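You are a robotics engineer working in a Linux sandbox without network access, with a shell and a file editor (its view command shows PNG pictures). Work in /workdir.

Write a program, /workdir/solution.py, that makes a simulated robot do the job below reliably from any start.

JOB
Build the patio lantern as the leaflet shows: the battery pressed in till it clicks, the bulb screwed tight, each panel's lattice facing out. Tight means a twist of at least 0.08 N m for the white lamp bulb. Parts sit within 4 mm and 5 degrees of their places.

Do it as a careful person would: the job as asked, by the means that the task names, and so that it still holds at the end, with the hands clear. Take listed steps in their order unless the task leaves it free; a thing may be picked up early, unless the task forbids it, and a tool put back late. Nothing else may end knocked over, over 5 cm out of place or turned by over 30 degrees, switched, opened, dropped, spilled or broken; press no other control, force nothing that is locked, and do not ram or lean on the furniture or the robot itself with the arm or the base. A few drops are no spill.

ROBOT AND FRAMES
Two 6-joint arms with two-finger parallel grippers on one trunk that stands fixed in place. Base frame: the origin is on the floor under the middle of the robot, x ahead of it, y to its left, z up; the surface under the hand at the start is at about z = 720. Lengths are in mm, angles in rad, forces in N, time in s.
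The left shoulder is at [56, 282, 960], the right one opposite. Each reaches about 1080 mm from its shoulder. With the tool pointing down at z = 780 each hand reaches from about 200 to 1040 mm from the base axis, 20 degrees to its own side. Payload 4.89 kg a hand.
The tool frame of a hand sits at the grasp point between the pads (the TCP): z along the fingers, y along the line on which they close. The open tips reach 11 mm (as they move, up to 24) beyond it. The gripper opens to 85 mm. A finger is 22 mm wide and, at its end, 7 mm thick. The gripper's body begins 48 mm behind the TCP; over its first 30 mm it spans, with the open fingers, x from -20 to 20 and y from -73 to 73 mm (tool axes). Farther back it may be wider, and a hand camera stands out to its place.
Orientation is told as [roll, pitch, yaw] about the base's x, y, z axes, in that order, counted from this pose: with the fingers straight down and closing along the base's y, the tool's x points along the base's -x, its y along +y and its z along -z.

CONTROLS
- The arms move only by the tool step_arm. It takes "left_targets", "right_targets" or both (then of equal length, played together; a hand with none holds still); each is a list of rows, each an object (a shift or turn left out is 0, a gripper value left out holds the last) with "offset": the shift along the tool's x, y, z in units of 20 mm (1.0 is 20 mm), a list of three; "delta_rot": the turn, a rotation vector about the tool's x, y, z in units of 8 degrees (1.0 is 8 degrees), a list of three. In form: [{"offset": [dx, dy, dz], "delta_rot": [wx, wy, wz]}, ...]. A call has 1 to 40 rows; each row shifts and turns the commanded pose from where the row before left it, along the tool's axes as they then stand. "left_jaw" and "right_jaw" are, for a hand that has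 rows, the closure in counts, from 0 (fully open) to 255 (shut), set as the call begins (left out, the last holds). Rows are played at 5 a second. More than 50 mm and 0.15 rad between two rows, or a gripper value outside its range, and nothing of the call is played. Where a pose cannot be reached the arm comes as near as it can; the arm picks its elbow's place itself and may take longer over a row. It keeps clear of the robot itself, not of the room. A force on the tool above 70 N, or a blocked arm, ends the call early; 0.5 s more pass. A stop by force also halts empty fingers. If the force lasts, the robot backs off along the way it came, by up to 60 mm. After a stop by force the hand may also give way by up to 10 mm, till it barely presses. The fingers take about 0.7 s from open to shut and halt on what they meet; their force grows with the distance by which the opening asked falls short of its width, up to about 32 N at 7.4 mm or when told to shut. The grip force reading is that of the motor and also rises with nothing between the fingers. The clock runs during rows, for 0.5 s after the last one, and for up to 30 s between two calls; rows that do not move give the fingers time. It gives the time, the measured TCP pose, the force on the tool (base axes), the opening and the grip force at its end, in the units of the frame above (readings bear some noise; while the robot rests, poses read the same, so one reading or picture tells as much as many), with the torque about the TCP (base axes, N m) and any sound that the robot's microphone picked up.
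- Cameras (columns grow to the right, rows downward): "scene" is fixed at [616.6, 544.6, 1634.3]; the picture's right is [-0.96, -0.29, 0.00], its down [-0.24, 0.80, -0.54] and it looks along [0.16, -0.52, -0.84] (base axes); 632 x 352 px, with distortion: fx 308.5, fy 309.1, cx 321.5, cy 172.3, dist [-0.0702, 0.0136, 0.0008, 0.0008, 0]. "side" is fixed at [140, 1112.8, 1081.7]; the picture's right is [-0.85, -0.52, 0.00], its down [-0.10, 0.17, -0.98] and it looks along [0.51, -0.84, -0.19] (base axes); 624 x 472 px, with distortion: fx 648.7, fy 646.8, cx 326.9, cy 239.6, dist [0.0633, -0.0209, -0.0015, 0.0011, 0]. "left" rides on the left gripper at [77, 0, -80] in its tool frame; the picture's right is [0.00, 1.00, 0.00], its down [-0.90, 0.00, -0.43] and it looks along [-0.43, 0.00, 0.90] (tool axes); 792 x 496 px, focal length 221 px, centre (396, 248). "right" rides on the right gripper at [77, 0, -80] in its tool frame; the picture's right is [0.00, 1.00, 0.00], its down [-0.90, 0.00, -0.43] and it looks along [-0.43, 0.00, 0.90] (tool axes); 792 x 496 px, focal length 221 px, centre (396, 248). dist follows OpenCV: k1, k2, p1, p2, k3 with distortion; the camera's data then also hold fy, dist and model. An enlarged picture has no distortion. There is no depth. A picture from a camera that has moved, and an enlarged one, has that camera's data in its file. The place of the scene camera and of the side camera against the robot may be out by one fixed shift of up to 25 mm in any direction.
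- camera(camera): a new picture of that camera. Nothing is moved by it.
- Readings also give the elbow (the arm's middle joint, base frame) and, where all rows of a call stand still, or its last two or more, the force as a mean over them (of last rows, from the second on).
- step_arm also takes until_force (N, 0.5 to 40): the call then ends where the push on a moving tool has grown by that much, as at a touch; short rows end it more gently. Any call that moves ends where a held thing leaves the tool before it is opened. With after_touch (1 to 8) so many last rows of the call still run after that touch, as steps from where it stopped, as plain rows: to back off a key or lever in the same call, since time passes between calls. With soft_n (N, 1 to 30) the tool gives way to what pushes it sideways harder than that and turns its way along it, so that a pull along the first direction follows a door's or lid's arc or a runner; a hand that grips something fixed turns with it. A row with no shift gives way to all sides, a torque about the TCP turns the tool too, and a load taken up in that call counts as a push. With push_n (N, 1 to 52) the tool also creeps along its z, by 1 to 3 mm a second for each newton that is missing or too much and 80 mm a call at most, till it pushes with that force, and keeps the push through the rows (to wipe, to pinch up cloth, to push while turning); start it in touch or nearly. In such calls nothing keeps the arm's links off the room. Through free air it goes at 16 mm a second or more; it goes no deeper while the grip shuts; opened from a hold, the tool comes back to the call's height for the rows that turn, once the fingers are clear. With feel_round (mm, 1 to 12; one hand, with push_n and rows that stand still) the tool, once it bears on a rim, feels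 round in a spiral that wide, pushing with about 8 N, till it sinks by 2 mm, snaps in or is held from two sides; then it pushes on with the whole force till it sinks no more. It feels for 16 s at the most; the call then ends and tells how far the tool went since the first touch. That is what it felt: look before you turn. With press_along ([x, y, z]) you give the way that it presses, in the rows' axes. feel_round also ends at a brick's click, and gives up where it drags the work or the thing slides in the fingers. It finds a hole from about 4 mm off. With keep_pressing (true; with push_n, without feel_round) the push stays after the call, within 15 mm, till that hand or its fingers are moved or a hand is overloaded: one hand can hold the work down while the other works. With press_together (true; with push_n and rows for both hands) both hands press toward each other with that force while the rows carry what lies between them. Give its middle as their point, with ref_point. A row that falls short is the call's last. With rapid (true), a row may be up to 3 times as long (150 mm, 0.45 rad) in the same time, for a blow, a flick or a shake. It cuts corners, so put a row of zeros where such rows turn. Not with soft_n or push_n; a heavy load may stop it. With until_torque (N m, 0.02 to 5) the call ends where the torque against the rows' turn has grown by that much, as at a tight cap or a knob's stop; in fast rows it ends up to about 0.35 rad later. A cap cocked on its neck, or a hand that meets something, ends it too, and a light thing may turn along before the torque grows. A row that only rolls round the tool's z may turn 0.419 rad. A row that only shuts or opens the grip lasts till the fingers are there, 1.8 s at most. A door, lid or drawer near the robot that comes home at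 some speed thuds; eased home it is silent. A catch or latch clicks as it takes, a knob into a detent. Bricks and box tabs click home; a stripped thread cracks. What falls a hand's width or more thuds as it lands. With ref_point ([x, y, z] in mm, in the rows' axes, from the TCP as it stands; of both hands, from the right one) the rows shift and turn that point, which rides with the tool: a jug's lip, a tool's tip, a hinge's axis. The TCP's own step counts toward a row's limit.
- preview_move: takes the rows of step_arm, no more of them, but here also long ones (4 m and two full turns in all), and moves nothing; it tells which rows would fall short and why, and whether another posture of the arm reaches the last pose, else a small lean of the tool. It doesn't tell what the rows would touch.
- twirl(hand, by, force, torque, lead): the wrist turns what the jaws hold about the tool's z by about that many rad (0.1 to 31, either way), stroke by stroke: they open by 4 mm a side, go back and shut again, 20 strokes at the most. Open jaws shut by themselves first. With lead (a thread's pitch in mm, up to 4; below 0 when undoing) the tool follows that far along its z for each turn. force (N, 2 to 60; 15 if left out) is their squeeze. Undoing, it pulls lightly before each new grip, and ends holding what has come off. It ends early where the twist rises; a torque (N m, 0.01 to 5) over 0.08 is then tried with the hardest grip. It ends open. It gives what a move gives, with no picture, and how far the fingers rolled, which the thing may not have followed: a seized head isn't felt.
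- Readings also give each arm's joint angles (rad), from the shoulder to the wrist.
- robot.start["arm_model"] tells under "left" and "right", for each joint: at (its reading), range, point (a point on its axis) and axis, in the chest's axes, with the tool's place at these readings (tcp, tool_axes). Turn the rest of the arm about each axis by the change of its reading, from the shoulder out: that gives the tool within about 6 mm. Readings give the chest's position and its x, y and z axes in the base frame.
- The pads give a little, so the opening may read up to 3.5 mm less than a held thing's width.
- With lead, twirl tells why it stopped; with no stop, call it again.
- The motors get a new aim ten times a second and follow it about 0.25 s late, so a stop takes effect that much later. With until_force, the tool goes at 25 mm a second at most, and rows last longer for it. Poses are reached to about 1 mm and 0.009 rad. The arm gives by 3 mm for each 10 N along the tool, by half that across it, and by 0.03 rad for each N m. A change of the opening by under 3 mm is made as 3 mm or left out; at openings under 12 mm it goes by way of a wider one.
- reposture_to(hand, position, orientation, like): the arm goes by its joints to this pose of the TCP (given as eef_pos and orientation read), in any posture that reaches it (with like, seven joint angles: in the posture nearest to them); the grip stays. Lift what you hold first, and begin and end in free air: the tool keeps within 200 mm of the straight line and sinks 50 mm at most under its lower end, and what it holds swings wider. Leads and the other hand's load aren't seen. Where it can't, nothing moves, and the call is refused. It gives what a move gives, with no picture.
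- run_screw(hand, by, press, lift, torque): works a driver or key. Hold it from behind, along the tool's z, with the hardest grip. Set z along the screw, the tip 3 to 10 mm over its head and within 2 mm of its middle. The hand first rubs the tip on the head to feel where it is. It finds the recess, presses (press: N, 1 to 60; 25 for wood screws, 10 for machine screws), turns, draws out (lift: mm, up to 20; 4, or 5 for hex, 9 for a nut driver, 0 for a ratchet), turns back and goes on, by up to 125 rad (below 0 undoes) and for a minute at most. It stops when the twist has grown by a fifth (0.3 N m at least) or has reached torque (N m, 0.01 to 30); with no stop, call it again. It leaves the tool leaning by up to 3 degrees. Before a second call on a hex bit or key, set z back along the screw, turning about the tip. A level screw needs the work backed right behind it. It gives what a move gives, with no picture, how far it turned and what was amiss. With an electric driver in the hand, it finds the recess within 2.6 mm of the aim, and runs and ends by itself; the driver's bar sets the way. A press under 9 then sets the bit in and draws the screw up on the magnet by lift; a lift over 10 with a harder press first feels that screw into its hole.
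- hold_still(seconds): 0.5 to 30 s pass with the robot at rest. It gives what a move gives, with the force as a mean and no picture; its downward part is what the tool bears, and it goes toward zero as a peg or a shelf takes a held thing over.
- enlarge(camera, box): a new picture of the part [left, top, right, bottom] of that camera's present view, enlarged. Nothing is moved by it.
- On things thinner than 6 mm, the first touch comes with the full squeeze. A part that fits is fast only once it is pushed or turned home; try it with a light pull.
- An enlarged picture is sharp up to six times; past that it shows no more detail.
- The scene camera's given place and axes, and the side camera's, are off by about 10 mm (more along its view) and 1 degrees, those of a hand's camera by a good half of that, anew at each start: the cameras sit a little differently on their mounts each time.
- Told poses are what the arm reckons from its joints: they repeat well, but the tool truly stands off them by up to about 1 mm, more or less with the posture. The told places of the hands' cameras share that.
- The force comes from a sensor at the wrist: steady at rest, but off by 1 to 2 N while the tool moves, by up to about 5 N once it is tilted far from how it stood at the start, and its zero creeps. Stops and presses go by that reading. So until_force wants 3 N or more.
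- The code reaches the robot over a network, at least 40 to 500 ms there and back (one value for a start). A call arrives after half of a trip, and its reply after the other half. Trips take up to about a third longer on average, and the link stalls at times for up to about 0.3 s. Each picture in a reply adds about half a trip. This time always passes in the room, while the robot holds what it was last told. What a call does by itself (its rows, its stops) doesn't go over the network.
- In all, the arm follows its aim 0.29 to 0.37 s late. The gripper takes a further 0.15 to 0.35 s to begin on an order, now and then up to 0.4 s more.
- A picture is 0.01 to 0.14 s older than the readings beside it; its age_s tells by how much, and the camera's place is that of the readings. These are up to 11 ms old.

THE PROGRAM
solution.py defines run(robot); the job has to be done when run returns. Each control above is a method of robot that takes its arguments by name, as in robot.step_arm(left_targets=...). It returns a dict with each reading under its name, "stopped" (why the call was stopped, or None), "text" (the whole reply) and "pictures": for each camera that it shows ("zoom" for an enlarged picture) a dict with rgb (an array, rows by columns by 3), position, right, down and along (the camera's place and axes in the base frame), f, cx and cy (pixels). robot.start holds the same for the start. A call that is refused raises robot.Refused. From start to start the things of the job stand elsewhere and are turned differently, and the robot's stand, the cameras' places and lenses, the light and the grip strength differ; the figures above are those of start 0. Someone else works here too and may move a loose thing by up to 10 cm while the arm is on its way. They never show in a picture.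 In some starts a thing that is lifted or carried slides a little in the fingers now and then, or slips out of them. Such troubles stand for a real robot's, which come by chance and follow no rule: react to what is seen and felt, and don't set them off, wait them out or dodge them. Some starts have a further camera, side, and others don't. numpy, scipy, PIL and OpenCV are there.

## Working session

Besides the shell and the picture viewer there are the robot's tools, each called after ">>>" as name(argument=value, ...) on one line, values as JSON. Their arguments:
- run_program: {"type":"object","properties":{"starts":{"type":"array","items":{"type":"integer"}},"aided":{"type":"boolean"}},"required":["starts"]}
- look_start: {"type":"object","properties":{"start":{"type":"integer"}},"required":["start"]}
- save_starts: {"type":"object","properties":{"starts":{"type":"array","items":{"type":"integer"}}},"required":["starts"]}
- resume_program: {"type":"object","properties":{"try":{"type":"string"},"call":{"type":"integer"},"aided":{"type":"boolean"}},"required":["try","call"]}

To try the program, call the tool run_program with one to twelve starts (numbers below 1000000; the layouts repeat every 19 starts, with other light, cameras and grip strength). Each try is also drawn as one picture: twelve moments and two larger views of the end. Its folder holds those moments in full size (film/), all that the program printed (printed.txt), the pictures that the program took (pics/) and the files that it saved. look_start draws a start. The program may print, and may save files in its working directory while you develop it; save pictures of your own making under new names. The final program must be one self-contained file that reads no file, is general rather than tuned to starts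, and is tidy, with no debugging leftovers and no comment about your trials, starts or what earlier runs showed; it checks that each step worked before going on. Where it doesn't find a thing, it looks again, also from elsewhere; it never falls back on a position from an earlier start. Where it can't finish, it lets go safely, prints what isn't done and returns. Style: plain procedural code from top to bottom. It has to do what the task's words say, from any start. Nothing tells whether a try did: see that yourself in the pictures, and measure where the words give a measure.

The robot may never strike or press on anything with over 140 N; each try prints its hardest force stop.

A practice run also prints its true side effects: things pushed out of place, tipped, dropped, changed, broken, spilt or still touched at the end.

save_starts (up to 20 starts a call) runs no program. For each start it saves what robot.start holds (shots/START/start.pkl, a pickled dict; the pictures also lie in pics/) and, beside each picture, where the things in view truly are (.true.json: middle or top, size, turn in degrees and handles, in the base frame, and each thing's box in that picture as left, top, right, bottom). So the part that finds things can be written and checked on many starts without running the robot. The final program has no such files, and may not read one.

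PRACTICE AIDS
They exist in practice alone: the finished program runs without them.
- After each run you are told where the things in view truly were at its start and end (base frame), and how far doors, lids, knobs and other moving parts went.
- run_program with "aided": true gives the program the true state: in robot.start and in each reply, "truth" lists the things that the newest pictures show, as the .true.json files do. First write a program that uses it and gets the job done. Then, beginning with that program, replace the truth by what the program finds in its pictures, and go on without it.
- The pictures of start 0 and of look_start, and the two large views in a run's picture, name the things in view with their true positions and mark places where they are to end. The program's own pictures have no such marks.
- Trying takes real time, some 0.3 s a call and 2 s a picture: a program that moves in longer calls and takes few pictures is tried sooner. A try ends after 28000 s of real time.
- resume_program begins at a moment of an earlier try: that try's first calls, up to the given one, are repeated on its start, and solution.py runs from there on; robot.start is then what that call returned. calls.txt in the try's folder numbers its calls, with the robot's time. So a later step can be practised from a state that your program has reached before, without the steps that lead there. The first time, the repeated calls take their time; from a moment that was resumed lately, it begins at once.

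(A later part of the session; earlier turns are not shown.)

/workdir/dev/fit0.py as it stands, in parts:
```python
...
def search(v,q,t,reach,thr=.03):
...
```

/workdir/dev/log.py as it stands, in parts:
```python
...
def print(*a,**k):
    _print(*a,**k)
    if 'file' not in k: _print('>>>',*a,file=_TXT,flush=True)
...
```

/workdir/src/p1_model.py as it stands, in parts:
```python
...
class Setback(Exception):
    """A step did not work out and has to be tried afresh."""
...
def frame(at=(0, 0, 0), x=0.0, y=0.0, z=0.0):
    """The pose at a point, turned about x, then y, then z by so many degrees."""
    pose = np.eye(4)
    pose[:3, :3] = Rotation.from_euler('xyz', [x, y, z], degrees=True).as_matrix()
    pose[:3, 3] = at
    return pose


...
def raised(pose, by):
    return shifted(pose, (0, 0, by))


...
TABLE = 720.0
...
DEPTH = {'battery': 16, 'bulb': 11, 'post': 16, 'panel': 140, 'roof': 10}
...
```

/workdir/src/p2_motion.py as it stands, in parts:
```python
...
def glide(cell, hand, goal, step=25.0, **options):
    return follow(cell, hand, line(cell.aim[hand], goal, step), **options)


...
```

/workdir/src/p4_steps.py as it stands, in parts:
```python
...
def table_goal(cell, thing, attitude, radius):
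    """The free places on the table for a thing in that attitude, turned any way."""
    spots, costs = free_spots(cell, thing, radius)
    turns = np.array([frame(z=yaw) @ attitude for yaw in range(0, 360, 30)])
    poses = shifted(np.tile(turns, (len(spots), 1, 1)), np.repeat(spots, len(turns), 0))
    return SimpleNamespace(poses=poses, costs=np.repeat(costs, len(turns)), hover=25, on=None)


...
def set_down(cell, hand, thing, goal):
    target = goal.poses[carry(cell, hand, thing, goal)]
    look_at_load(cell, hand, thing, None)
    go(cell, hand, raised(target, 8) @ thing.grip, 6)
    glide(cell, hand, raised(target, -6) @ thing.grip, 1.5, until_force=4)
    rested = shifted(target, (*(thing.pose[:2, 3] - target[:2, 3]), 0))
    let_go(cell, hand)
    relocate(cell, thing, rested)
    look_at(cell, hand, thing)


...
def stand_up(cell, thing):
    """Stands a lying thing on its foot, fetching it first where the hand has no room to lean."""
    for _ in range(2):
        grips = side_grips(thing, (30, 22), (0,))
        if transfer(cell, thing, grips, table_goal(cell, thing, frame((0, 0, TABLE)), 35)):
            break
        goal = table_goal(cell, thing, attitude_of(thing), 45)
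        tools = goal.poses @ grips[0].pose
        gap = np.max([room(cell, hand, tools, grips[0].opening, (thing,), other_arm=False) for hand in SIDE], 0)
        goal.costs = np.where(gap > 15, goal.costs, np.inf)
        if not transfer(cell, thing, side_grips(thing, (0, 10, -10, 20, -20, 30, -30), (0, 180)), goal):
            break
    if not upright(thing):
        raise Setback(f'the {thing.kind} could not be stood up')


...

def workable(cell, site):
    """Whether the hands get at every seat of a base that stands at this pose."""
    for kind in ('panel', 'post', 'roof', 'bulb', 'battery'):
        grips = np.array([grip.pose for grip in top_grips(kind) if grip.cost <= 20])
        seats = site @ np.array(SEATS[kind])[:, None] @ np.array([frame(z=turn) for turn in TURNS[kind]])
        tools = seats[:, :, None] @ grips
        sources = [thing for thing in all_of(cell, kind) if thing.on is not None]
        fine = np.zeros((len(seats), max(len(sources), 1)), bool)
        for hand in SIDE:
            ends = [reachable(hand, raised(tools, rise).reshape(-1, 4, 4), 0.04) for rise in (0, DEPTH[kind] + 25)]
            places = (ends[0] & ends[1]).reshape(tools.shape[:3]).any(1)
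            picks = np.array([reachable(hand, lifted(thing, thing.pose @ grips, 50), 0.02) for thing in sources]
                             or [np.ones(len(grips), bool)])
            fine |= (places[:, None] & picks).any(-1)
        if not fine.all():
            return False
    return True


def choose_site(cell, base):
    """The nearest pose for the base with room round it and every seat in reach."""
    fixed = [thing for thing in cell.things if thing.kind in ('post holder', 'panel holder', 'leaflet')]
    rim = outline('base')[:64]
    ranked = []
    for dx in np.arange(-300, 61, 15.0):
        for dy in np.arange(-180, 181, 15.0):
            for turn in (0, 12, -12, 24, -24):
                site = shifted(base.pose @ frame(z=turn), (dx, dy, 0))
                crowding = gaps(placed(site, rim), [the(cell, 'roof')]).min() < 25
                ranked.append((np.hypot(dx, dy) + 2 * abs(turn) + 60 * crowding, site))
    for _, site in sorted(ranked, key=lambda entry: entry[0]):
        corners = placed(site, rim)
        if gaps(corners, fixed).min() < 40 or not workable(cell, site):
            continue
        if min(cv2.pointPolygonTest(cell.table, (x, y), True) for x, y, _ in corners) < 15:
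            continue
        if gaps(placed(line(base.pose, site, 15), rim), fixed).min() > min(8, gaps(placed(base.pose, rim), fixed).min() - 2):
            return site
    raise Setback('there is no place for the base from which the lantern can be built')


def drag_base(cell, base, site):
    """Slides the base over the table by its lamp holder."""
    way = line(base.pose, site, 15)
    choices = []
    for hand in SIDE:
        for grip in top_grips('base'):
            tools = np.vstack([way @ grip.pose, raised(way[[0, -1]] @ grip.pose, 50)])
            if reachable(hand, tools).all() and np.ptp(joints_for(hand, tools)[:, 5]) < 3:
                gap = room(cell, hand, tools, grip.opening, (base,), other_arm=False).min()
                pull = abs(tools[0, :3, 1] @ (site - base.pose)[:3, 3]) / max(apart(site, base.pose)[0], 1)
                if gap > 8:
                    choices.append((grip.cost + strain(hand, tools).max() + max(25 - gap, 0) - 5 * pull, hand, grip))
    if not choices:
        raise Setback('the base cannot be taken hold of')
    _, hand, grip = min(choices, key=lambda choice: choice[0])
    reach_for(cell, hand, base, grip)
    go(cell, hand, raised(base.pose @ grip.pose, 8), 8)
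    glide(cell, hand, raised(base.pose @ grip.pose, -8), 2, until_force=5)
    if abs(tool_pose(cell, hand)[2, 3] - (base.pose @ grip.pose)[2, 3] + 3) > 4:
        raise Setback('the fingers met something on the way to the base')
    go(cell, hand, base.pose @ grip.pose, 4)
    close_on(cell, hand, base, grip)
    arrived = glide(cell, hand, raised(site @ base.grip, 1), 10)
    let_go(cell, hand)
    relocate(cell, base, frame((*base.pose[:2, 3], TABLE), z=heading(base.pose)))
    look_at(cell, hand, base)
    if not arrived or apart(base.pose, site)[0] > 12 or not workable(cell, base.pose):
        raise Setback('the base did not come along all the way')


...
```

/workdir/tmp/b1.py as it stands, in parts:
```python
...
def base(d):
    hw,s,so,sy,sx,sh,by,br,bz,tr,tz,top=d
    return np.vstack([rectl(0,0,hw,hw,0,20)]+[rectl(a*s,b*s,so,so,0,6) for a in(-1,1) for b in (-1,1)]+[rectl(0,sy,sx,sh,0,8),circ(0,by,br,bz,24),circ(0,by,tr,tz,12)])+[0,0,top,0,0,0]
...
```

>>> run_program(starts=[0], aided=true)

```text
start 0: the program crashed; ended at 161 s after 74 calls; force stops 0; side effects: none; picture: runs/010_start0/film.png
truly, at the start (base frame, mm): lantern base middle [859.0, 39.0, 743.0], turned -154.0 degrees; grooved post middle [924.0, -146.0, 808.0], turned -98.0 degrees; grooved post middle [915.0, -208.0, 808.0], turned -98.0 degrees; grooved post middle [906.0, -269.0, 808.0], turned -98.0 degrees; grooved post middle [897.0, -330.0, 808.0], turned -98.0 degrees; lattice panel middle [929.0, 429.0, 797.0], turned -21.0 degrees; lattice panel middle [908.0, 373.0, 797.0], turned -21.0 degrees; lattice panel middle [886.0, 316.0, 797.0], turned -21.0 degrees; lattice panel middle [865.0, 260.0, 797.0], turned -21.0 degrees; lantern roof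 middle [689.0, -293.0, 748.0], turned 5.0 degrees; green battery pack middle [652.0, 397.0, 731.0], turned 61.0 degrees; white lamp bulb middle [627.0, 47.0, 738.0], turned -59.0 degrees; post holder middle [910.0, -238.0, 737.0], turned -8.0 degrees; panel holder middle [898.0, 348.0, 734.0], turned -21.0 degrees
truly, at the end (base frame, mm): lantern base middle [774.0, 52.0, 743.0], turned -156.0 degrees; grooved post middle [924.0, -146.0, 808.0], turned -98.0 degrees; grooved post middle [915.0, -208.0, 808.0], turned -98.0 degrees; grooved post middle [906.0, -269.0, 808.0], turned -98.0 degrees; grooved post middle [897.0, -330.0, 808.0], turned -98.0 degrees; lattice panel middle [929.0, 429.0, 797.0], turned -21.0 degrees; lattice panel middle [908.0, 373.0, 797.0], turned -21.0 degrees; lattice panel middle [886.0, 316.0, 797.0], turned -21.0 degrees; lattice panel middle [865.0, 260.0, 797.0], turned -21.0 degrees; lantern roof middle [689.0, -293.0, 748.0], turned 5.0 degrees; green battery pack middle [670.0, 359.0, 731.0], turned -135.0 degrees; white lamp bulb middle [915.0, 39.0, 737.0], turned -11.0 degrees
SETBACK the base did not come along all the way
  t=70 moved bulb [779.2 152. ]
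SETBACK the bulb could not be stood up
  t=157 moved battery [710.4 169.4]
SETBACK the battery could not be stood up
Traceback (most recent call last):
  File "solution.py", line 824, in run
    step()
    ~~~~^^
  File "solution.py", line 820, in <lambda>
    steps.append(lambda kind=kind: install_next(cell, kind))
                                   ~~~~~~~~~~~~^^^^^^^^^^^^
  File "solution.py", line 848, in install_next
    install(cell, thing, seat)
    ~~~~~~~^^^^^^^^^^^^^^^^^^^
  File "solution.py", line 787, in install
    stand_up(cell, thing)
    ~~~~~~~~^^^^^^^^^^^^^
  File "solution.py", line 624, in stand_up
    raise Setback(f'the {thing.kind} could not be stood up')
<run_path>.Setback: the battery could not be stood up

During handling of the above exception, another exception occurred:

Traceback (most recent call last):
  File "solution.py", line 944, in run
    try: _run(_Spy(robot))
         ~~~~^^^^^^^^^^^^^
  File "solution.py", line 830, in run
    let_go(cell, cell.hand)
    ~~~~~~^^^^^^^^^^^^^^^^^
  File "solution.py", line 560, in let_go
    go(cell, hand, raised(tool_pose(cell, hand), 45), 12)
    ~~^^^^^^^^^^^^^^^^^^^^^^^^^^^^^^^^^^^^^^^^^^^^^^^^^^^
  File "solution.py", line 352, in go
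    raise Setback(f'the {hand} hand was stopped on its way')
<run_path>.Setback: the left hand was stopped on its way
```

```bash
cd /workdir && cut -c1-230 runs/010_start0/trace.txt | tail -n +14
```

```text
14 t=21 l drag_base/close_on/set_jaws 2 {'left_jaw': 255} [864.3  27.9 773.4] F [-0.4  0.9  1.1] o 40.0  
15 t=24 l place_base/drag_base/glide 8  [790.9  42.8 773.1] F [ 6.4 -0.2  0.1] o 40.0 HELD base d=[-2.2  0.2  0.2] tilt=0/0 
16 t=26 l drag_base/let_go/set_jaws 2 {'left_jaw': 69} [790.8  42.8 773.2] F [0.1 0.2 0.5] o 62.3  
17 t=27 l let_go/go/glide 4  [790.6  42.7 817.7] F [-0.3  0.6 -1. ] o 62.3  
18 drag_base/look_at/truths camera {'camera': 'left'}
>>> SETBACK the base did not come along all the way
19 t=29 l let_go/set_jaws 2 {'left_jaw': 2} [790.6  42.8 818. ] F [-0.1  0.5 -0.8] o 84.4  
20 t=30 l let_go/go/glide 4  [790.6  42.8 863.3] F [ 0.1  0.6 -0.8] o 84.4  
21 t=32 l pick_up/reach_for/travel 2  [790.9  42.9 934.9] F [ 0.2  0.3 -0.5] o 84.4  
22 t=38 l pick_up/reach_for/travel 27 {'left_jaw': 75} [635.1  50.9 942.9] F [0.2 1.7 0.2] o 60.5  
23 t=40 l pick_up/reach_for/travel 4  [634.2  50.7 798.8] F [0.2 0.8 1.4] o 60.5  
24 reach_for/look_at/truths camera {'camera': 'left'}
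25 t=41 l reach_for/go/glide 1  [634.   50.9 783.9] F [0.1 0.7 1.1] o 60.5  
26 t=43 l transfer/pick_up/glide 7 {'until_force': 8} [634.4  50.9 748.7] F [0.  0.2 1.2] o 60.5  
27 t=44 l pick_up/close_on/set_jaws 2 {'left_jaw': 255} [634.4  51.  748.8] F [0.  0.  1.6] o 36.1  
28 t=46 l pick_up/go/glide 5  [635.1  51.5 798.6] F [-0.2  0.5  0.2] o 36.1 HELD bulb d=[-0.1  0.6 -0.2] tilt=90/90 
29 t=48 l set_down/carry/travel 5  [634.6  51.8 967. ] F [-0.3  0.2  0.5] o 35.6 HELD bulb d=[-0.   1.1 -0.8] tilt=90/90 
30 t=57 l set_down/carry/travel 40  [ 713.9  186.9 1332.8] F [0.  0.6 0.1] o 35.2 HELD bulb d=[-0.1  0.5 -1. ] tilt=61/61 
31 t=62 l set_down/carry/travel 24  [ 665.3  249.6 1510.9] F [0.2 0.9 0.1] o 35.2 HELD bulb d=[ 0.1  0.6 -1.1] tilt=1/0 
32 t=64 l set_down/go/glide 3  [ 665.7  249.6 1493.7] F [0.  0.5 0.9] o 35.2 HELD bulb d=[ 0.4  0.  -0.9] tilt=1/0 
33 t=64 l go/settle/glide 1  [ 663.7  249.2 1493.6] F [0.9 0.1 1. ] o 35.2 HELD bulb d=[ 0.4 -0.1 -1.3] tilt=1/0 
34 t=67 l transfer/set_down/glide 10 {'until_force': 4} [ 663.9  249.1 1480.1] F [0.  1.2 1.9] o 35.2 HELD bulb d=[-0.2  0.  -1.3] tilt=1/0 
35 t=69 l set_down/let_go/set_jaws 2 {'left_jaw': 83} [ 663.8  249.1 1480.1] F [0.2 0.9 1.7] o 58.0  ['heard: thud']
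36 t=70 l let_go/go/glide 4  [ 663.3  249.3 1524.7] F [0.8 2.2 0.8] o 58.0  
37 set_down/look_at/truths camera {'camera': 'left'}
>>>   t=70 moved bulb [779.2 152. ]
>>> SETBACK the bulb could not be stood up
38 t=72 l let_go/set_jaws 2 {'left_jaw': 15} [ 663.2  249.2 1524.6] F [0.6 2.1 0.5] o 80.0  
39 t=74 l let_go/go/glide 4  [ 662.4  248.3 1570.3] F [-0.4  0.9  0.7] o 80.0  
40 t=83 l take_hand/park/travel 40  [ 598.5  478.6 1255.1] F [0.5 0.6 0.3] o 80.0  
41 t=88 l take_hand/park/travel 22  [ 469.2  539.1 1079.4] F [-0.3  1.   0.4] o 80.0  
42 t=94 r drag_base/reach_for/travel 25 {'right_jaw': 81} [791.8  41.7 943.6] F [ 0.7 -1.1 -0.6] o 58.4  
43 t=95 r drag_base/reach_for/travel 4  [791.8  41.6 823.7] F [ 1.  -0.1 -0.4] o 58.0  
44 reach_for/look_at/truths camera {'camera': 'right'}
45 t=96 r reach_for/go/glide 1  [792.   41.7 809.1] F [ 1.4 -0.2  0.6] o 58.4  
46 t=98 r drag_base/go/glide 4  [791.9  41.9 781. ] F [ 1.7 -0.1  0.2] o 58.0  
47 t=100 r place_base/drag_base/glide 8 {'until_force': 5} [791.9  41.7 769.1] F [ 0.2 -1.1 -0.2] o 58.4  ["stopped in row 8 (right hand): the force on the tool changed by as much as was asked; the commanded pose now lies on the r
48 t=101 r drag_base/go/glide 1  [792.4  40.7 772.9] F [ 0.9 -0.7 -0.6] o 58.4  
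49 t=104 r drag_base/close_on/set_jaws 2 {'right_jaw': 255} [792.5  40.8 773.3] F [ 1.7 -3.3 -1. ] o 40.0  
50 t=105 r place_base/drag_base/glide 2  [779.6  40.2 773.2] F [ 8.6 -1.3 -4.1] o 40.0 HELD base d=[-0.8 -0.5  0.4] tilt=0/0 
51 t=107 r drag_base/let_go/set_jaws 2 {'right_jaw': 69} [779.3  40.2 773.3] F [ 1.1 -0.1 -0.9] o 62.3  
52 t=108 r let_go/go/glide 4  [779.3  40.9 818. ] F [ 1.3 -0.9 -0.6] o 62.3  
53 drag_base/look_at/truths camera {'camera': 'right'}
54 t=110 r take_hand/park/travel 4  [779.1  40.5 938. ] F [ 1.   0.1 -0.2] o 62.3  
55 t=116 r take_hand/park/travel 24  [ 468.2 -539.1 1079.6] F [ 1.8  0.6 -1.3] o 62.3  
56 t=117 r travel/settle/glide 1  [ 469.5 -539.5 1080.4] F [ 1.5  0.1 -1.2] o 62.3  
57 t=126 l pick_up/reach_for/travel 40 {'left_jaw': 3} [ 576.1  489.8 1021.4] F [-0.5 -0.2  1.7] o 84.0  
58 t=132 l pick_up/reach_for/travel 31 {'left_jaw': 3} [660.7 392.9 939. ] F [0.3 0.6 0.3] o 84.0  
59 t=134 l pick_up/reach_for/travel 4  [660.7 391.8 795.1] F [-0.5  0.1  0.6] o 84.0  
60 reach_for/look_at/truths camera {'camera': 'left'}
61 t=135 l reach_for/go/glide 1  [660.8 391.9 780.4] F [0.3 0.5 0.7] o 84.0  
62 t=137 l transfer/pick_up/glide 7 {'until_force': 8} [660.9 391.9 745.7] F [ 0.1 -0.2  1.3] o 84.0  
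63 t=139 l pick_up/close_on/set_jaws 2 {'left_jaw': 255} [661.1 392.  745.7] F [ 0.2 -0.1  0.9] o 60.0  
64 t=141 l pick_up/go/glide 5  [660.7 392.2 795.2] F [ 0.2 -0.1 -1. ] o 60.0 HELD battery d=[ 0.1  0.  -0.7] tilt=90/90 
65 t=143 l set_down/carry/travel 4  [660.3 392.4 940.1] F [-0.3 -0.2 -0.6] o 60.0 HELD battery d=[-0.7 -0.4 -0.3] tilt=90/90 
66 t=149 l set_down/carry/travel 28  [ 661.1  404.6 1494.9] F [ 0.4  1.6 -1.5] o 60.0 HELD battery d=[-0.7  0.4 -0. ] tilt=0/0 
67 t=150 l travel/settle/glide 1  [ 663.2  402.6 1493.5] F [ 0.3  0.9 -1.1] o 60.0 HELD battery d=[-0.1 -0.4  0.1] tilt=0/0 
68 t=151 l set_down/go/glide 3  [ 662.3  402.2 1476.4] F [0.8 1.1 1.1] o 60.0 HELD battery d=[-0.1 -0.5 -0.2] tilt=0/0 
69 t=154 l transfer/set_down/glide 10 {'until_force': 4} [ 663.2  402.3 1462.9] F [0.6 0.  0.6] o 60.0 HELD battery d=[-0.4 -0.5  0.1] tilt=0/0 
70 t=156 l set_down/let_go/set_jaws 2 {'left_jaw': 9} [ 663.2  402.3 1462.9] F [ 0.6 -0.1  1.2] o 82.1  ['heard: thud']
71 t=157 l let_go/go/glide 4  [ 663.7  402.9 1507.8] F [0.9 0.4 0.8] o 82.1  
72 set_down/look_at/truths camera {'camera': 'left'}
>>>   t=157 moved battery [710.4 169.4]
>>> SETBACK the battery could not be stood up
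73 t=159 l let_go/set_jaws 2 {'left_jaw': 0} [ 663.4  402.9 1508. ] F [0.9 0.2 0.8] o 85.1  
74 t=161 l let_go/go/glide 4  [ 662.8  402.3 1540.4] F [0.6 0.8 0. ] o 85.1  ['left hand out of reach, approached as far as the arm can: row 4 (row 4: joint 3 at its end (1 is at the shoulder); short by 13.0 mm and 0.0 rad)']
```

```bash
cd /workdir && python3 - <<'E'
s=open('src/p4_steps.py').read()
s=s.replace("table_goal(cell, thing, frame((0, 0, TABLE)), 35)","table_goal(cell, thing, frame(), 35)")
s=s.replace("""    glide(cell, hand, raised(target, -6) @ thing.grip, 1.5, until_force=4)
""","""    if glide(cell, hand, raised(target, -15) @ thing.grip, 1.5, until_force=4):
        raise Setback(f'the {thing.kind} did not meet the table')
""")
s=s.replace("def workable(cell, site):","def workable(cell, site, spare):").replace("-1, 4, 4), 0.04) for rise in (0, DEPTH[kind] + 25)]","-1, 4, 4), spare) for rise in (0, DEPTH[kind] + 22)]")
s=s.replace("or not workable(cell, site):","or not workable(cell, site, 0.14):").replace("not workable(cell, base.pose):","not workable(cell, base.pose, 0.02):")
open('src/p4_steps.py','w').write(s)
E
cat src/p1_model.py src/p2_motion.py src/p4_steps.py dev/aid.py dev/log.py > solution.py
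```

```text
(no output)
```

>>> run_program(starts=[0], aided=true)

```text
start 0: the program ran to its end; ended at 559 s after 259 calls; force stops 0; side effects: none; picture: runs/011_start0/film.png
truly, at the start (base frame, mm): lantern base middle [859.0, 39.0, 743.0], turned -154.0 degrees; grooved post middle [924.0, -146.0, 808.0], turned -98.0 degrees; grooved post middle [915.0, -208.0, 808.0], turned -98.0 degrees; grooved post middle [906.0, -269.0, 808.0], turned -98.0 degrees; grooved post middle [897.0, -330.0, 808.0], turned -98.0 degrees; lattice panel middle [929.0, 429.0, 797.0], turned -21.0 degrees; lattice panel middle [908.0, 373.0, 797.0], turned -21.0 degrees; lattice panel middle [886.0, 316.0, 797.0], turned -21.0 degrees; lattice panel middle [865.0, 260.0, 797.0], turned -21.0 degrees; lantern roof middle [689.0, -293.0, 748.0], turned 5.0 degrees; green battery pack middle [652.0, 397.0, 731.0], turned 61.0 degrees; white lamp bulb middle [627.0, 47.0, 738.0], turned -59.0 degrees; post holder middle [910.0, -238.0, 737.0], turned -8.0 degrees; panel holder middle [898.0, 348.0, 734.0], turned -21.0 degrees
truly, at the end (base frame, mm): lantern base middle [787.0, 69.0, 743.0], turned -153.0 degrees; grooved post middle [865.0, 44.0, 812.0], turned -63.0 degrees; grooved post middle [812.0, 147.0, 812.0], turned -152.0 degrees; grooved post middle [762.0, -8.0, 812.0], turned -153.0 degrees; grooved post middle [709.0, 95.0, 812.0], turned -63.0 degrees; lattice panel middle [736.0, 43.0, 819.0], turned -63.0 degrees; lattice panel middle [761.0, 121.0, 819.0], turned -153.0 degrees; lattice panel middle [813.0, 18.0, 819.0], turned 27.0 degrees; lattice panel middle [839.0, 95.0, 819.0], turned 117.0 degrees; lantern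 roof middle [788.0, 69.0, 907.0], turned 27.0 degrees; green battery pack middle [772.0, 98.0, 752.0], turned 26.0 degrees; white lamp bulb middle [792.0, 59.0, 793.0], turned -4.0 degrees
```

```bash
cd /workdir && grep -E "lower_in|press_b|screw_b|set_down/glide|>>>|settle" runs/011_start0/trace.txt | sed -e 's/the force on the tool changed by as much as was asked.*/force/' -e 's/install\///' | cut -c1-250
```

```text
22 t=37 l travel/settle/glide 1  [660.5 393.1 794.2] F [-0.6  0.2  0.2] o 84.0  
32 t=59 l transfer/set_down/glide 16 {'until_force': 4} [679.  342.4 748.6] F [-0.1  0.3  2.4] o 60.0 HELD battery d=[-0.6 -1.8  0.4] tilt=0/0 ["stopped in row 9 (left hand): force
49 t=89 l lower_in/glide 11 {'until_force': 5} [772.4  97.  792.6] F [-0.1  1.   2.3] o 22.1 HELD battery d=[-0.  -1.2 -0.1] tilt=0/0 ["stopped in row 10 (left hand): force
50 t=92 l lower_in 2 {'push_n': 8, 'feel_round': 4} [772.1  98.2 783.7] F [0.7 1.  1.2] o 22.1 HELD battery d=[-0.5 -1.7 -0. ] tilt=0/0 ['the left tool went since the first touch: [0.0, 0.4, -7.7]', 'stopped in row 2 (left hand): it sank and bears ag
51 t=94 l press_battery 4 {'push_n': 22} [772.1  97.9 778.5] F [-3.2  2.4 14.8] o 22.1 HELD battery d=[-0.6 -1.5 -0.2] tilt=0/0 ['heard: snap']
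54 t=98 l go/settle/glide 1  [771.9  97.9 823.2] F [-0.2  0.9 -0.4] o 43.9  
67 t=131 l travel/settle/glide 1  [675.7 230.5 791.2] F [0.2 0.1 0.3] o 36.1 HELD bulb d=[-0.4 -0.   0.6] tilt=1/1 
68 t=132 l travel/settle/glide 1  [675.5 231.4 791. ] F [ 0.4  0.3 -0.4] o 36.1 HELD bulb d=[-0.1  0.1  0.6] tilt=1/0 
70 t=135 l transfer/set_down/glide 16 {'until_force': 4} [675.7 230.5 767.5] F [-0.3 -0.2  1.7] o 36.1 HELD bulb d=[-0.8  0.7  0.3] tilt=1/0 ["stopped in row 7 (left hand): force
87 t=163 l lower_in/glide 11 {'until_force': 5} [792.6  59.7 820.8] F [0.6 1.  1.3] o 35.2 HELD bulb d=[0.9 0.  1.2] tilt=0/0 ["stopped in row 9 (left hand): force
88 t=164 l lower_in/glide 2 {'until_force': 10} [792.6  59.7 820.8] F [0.5 1.1 1.5] o 35.2 HELD bulb d=[1.  0.  1.2] tilt=0/0 ["stopped in row 2 (left hand): force
89 t=167 l screw_bulb 10 {'push_n': 6, 'until_torque': 0.15} [792.5  58.3 820.4] F [-0.1 -1.3  6.2] o 35.2 HELD bulb d=[ 1.  -0.2  0.8] tilt=0/0 
90 t=243 l screw_bulb 0 {'hand': 'left', 'by': 25, 'lead': 1.75, 'torque': 0.15} [792.5  58.6 816.9] F [1.  0.7 0.5] o 52.0  ['fingers rolled: 16.703', 'strokes: 8', 'stopped: the twist at the wrist rose to the torque asked for']
97 t=259 r travel/settle/glide 1  [ 923.7 -146.2  925.6] F [ 0.6  0.  -0.2] o 43.9  
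108 t=276 r lower_in/glide 11 {'until_force': 5} [865.7  43.8 883.6] F [ 1.1  0.3 -1.8] o 20.0 HELD post d=[0.4 0.3 0.1] tilt=0/0 
109 t=278 r lower_in/glide 2 {'until_force': 10} [865.8  44.  879.4] F [-0.1 -0.1  6.2] o 20.0 HELD post d=[ 0.7  0.2 -0.1] tilt=0/0 
125 t=304 r lower_in/glide 11 {'until_force': 5} [813.2 147.7 883. ] F [-0.2 -0.3 -1.3] o 20.0 HELD post d=[-0.3  0.6  0.3] tilt=0/0 
126 t=306 r lower_in/glide 2 {'until_force': 10} [813.7 147.8 878.9] F [-0.2 -0.6  3.6] o 20.0 HELD post d=[0.2 0.7 0. ] tilt=1/0 
132 t=316 r travel/settle/glide 1  [ 906.2 -269.1  927. ] F [ 0.7 -0.5 -0.4] o 45.3  
135 t=319 r go/settle/glide 1  [ 906.1 -268.9  910.9] F [ 0.9 -0.7  0.8] o 45.3  
144 t=336 r lower_in/glide 11 {'until_force': 5} [762.7  -7.9 886.4] F [-0.2 -0.1 -0.3] o 20.0 HELD post d=[-0.1  0.   0.3] tilt=0/0 
145 t=337 r lower_in/glide 2 {'until_force': 10} [763.2  -7.4 880. ] F [-1.6 -1.1  3.9] o 20.0 HELD post d=[ 0.2 -0.3 -0.1] tilt=0/1 
159 t=360 r travel/settle/glide 1  [708.9  94.7 906.4] F [ 1.1 -0.1 -1.2] o 20.0 HELD post d=[0.  0.6 0. ] tilt=1/0 
162 t=364 r lower_in/glide 11 {'until_force': 5} [708.9  95.  885.5] F [ 0.   0.8 -0.4] o 20.0 HELD post d=[-0.2  0.7  0.1] tilt=0/0 
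163 t=365 r lower_in/glide 2 {'until_force': 10} [708.7  95.3 880.5] F [-0.2  0.2  6.7] o 20.0 HELD post d=[-0.3  0.6  0.1] tilt=1/0 
168 t=376 r travel/settle/glide 1  [ 470.5 -540.  1080.3] F [ 1.7 -0.4 -0.8] o 42.1  
182 t=405 l lower_in/glide 11 {'until_force': 5} [ 839.3   94.9 1012.8] F [0.7 0.9 0. ] o 4.4 HELD panel d=[ 0.8  0.1 -0.8] tilt=0/0 
183 t=411 l lower_in/glide 27 {'until_force': 10} [839.   95.2 883.7] F [0.1 0.5 0.4] o 4.4 HELD panel d=[ 1.3 -0.  -0.9] tilt=0/0 ["stopped in row 27 (left hand): force
190 t=428 l travel/settle/glide 1  [883.5 311.2 910.6] F [0.  0.7 0.3] o 28.8  
201 t=444 l lower_in/glide 11 {'until_force': 5} [ 813.1   18.  1012. ] F [0.7 0.9 0.4] o 4.4 HELD panel d=[ 0.6 -0.5 -0.6] tilt=0/0 
202 t=450 l lower_in/glide 27 {'until_force': 10} [812.2  17.4 882.9] F [2.7 2.1 4.5] o 4.4 HELD panel d=[ 0.  -0.4 -0.6] tilt=0/0 
205 t=454 l go/settle/glide 1  [812.3  16.9 928. ] F [ 0.2  0.2 -0.2] o 26.0  
217 t=475 l travel/settle/glide 1  [ 759.3  120.6 1033.4] F [ 0.5  0.5 -0.6] o 4.4 HELD panel d=[0.6 0.2 0.3] tilt=0/0 
219 t=478 l lower_in/glide 11 {'until_force': 5} [ 759.3  120.5 1012.3] F [ 0.5  0.7 -0.3] o 4.4 HELD panel d=[0.6 0.1 0.2] tilt=0/0 
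220 t=484 l lower_in/glide 27 {'until_force': 10} [759.4 120.3 883.6] F [-0.1  1.1  7.5] o 4.4 HELD panel d=[0.3 0.8 0.5] tilt=0/0 
231 t=503 l go/settle/glide 1  [926.5 422.1 911.7] F [ 0.4  0.1 -1.1] o 4.4 HELD panel d=[-0.   0.2  0.1] tilt=3/3 
236 t=512 l lower_in/glide 11 {'until_force': 5} [ 735.3   42.6 1011.1] F [0.3 0.7 1. ] o 4.4 HELD panel d=[0.4 0.7 0.4] tilt=0/0 
237 t=518 l lower_in/glide 27 {'until_force': 10} [735.7  43.3 882.2] F [-0.5  0.9  5.8] o 4.4 HELD panel d=[-0.1 -0.   0.5] tilt=0/0 
240 t=523 l go/settle/glide 1  [735.8  43.3 927.8] F [ 0.5  0.9 -0.5] o 26.0  
245 t=534 r travel/settle/glide 1  [ 689.5 -292.3  828.2] F [ 0.8 -0.4 -0.7] o 48.1  
256 t=550 r lower_in/glide 11 {'until_force': 5} [788.5  69.6 938.2] F [ 0.7  0.5 -2.1] o 23.9 HELD roof d=[-0.3  0.8 -0.1] tilt=0/0 
```

View /workdir/runs/011_start0/film.png

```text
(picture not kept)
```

```bash
cd /workdir && cat > dev/troubles.py <<'E'
import sys,glob,re,numpy as np
for f in sorted(glob.glob(f'runs/{sys.argv[1]}_*/trace.txt'),key=lambda f:int(re.search(r'start(\d+)',f)[1])):
    L=open(f).read().split('\n'); print('==',f.split('/')[1],len(L)); last=None
    for l in L:
        m=re.search(r'HELD (\w+) d=\[(.*?)\] tilt=(\d+)/(\d+)',l)
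        if l.startswith('>>>'): print('  ',l[:200])
        elif m:
            d=np.array(m[2].split(),float); v=np.r_[d,int(m[3])-int(m[4])]
            ref=last[1] if last and last[0]==m[1] else np.zeros(4)
            if abs(v-ref).max()>2.3 or 'left the tool' in l or 'feel_round' in l: print('  ',' '.join(l.split()[:4]),re.search(r' (\[ ?\d.*?\]) F',l)[1],m[0],'LEFT' if 'left the tool' in l else '','FEEL' if 'feel_round' in l else '')
            last=(m[1],v)
        else:
            if 'set_jaws' in l: last=None
E
```

```text
(no output)
```

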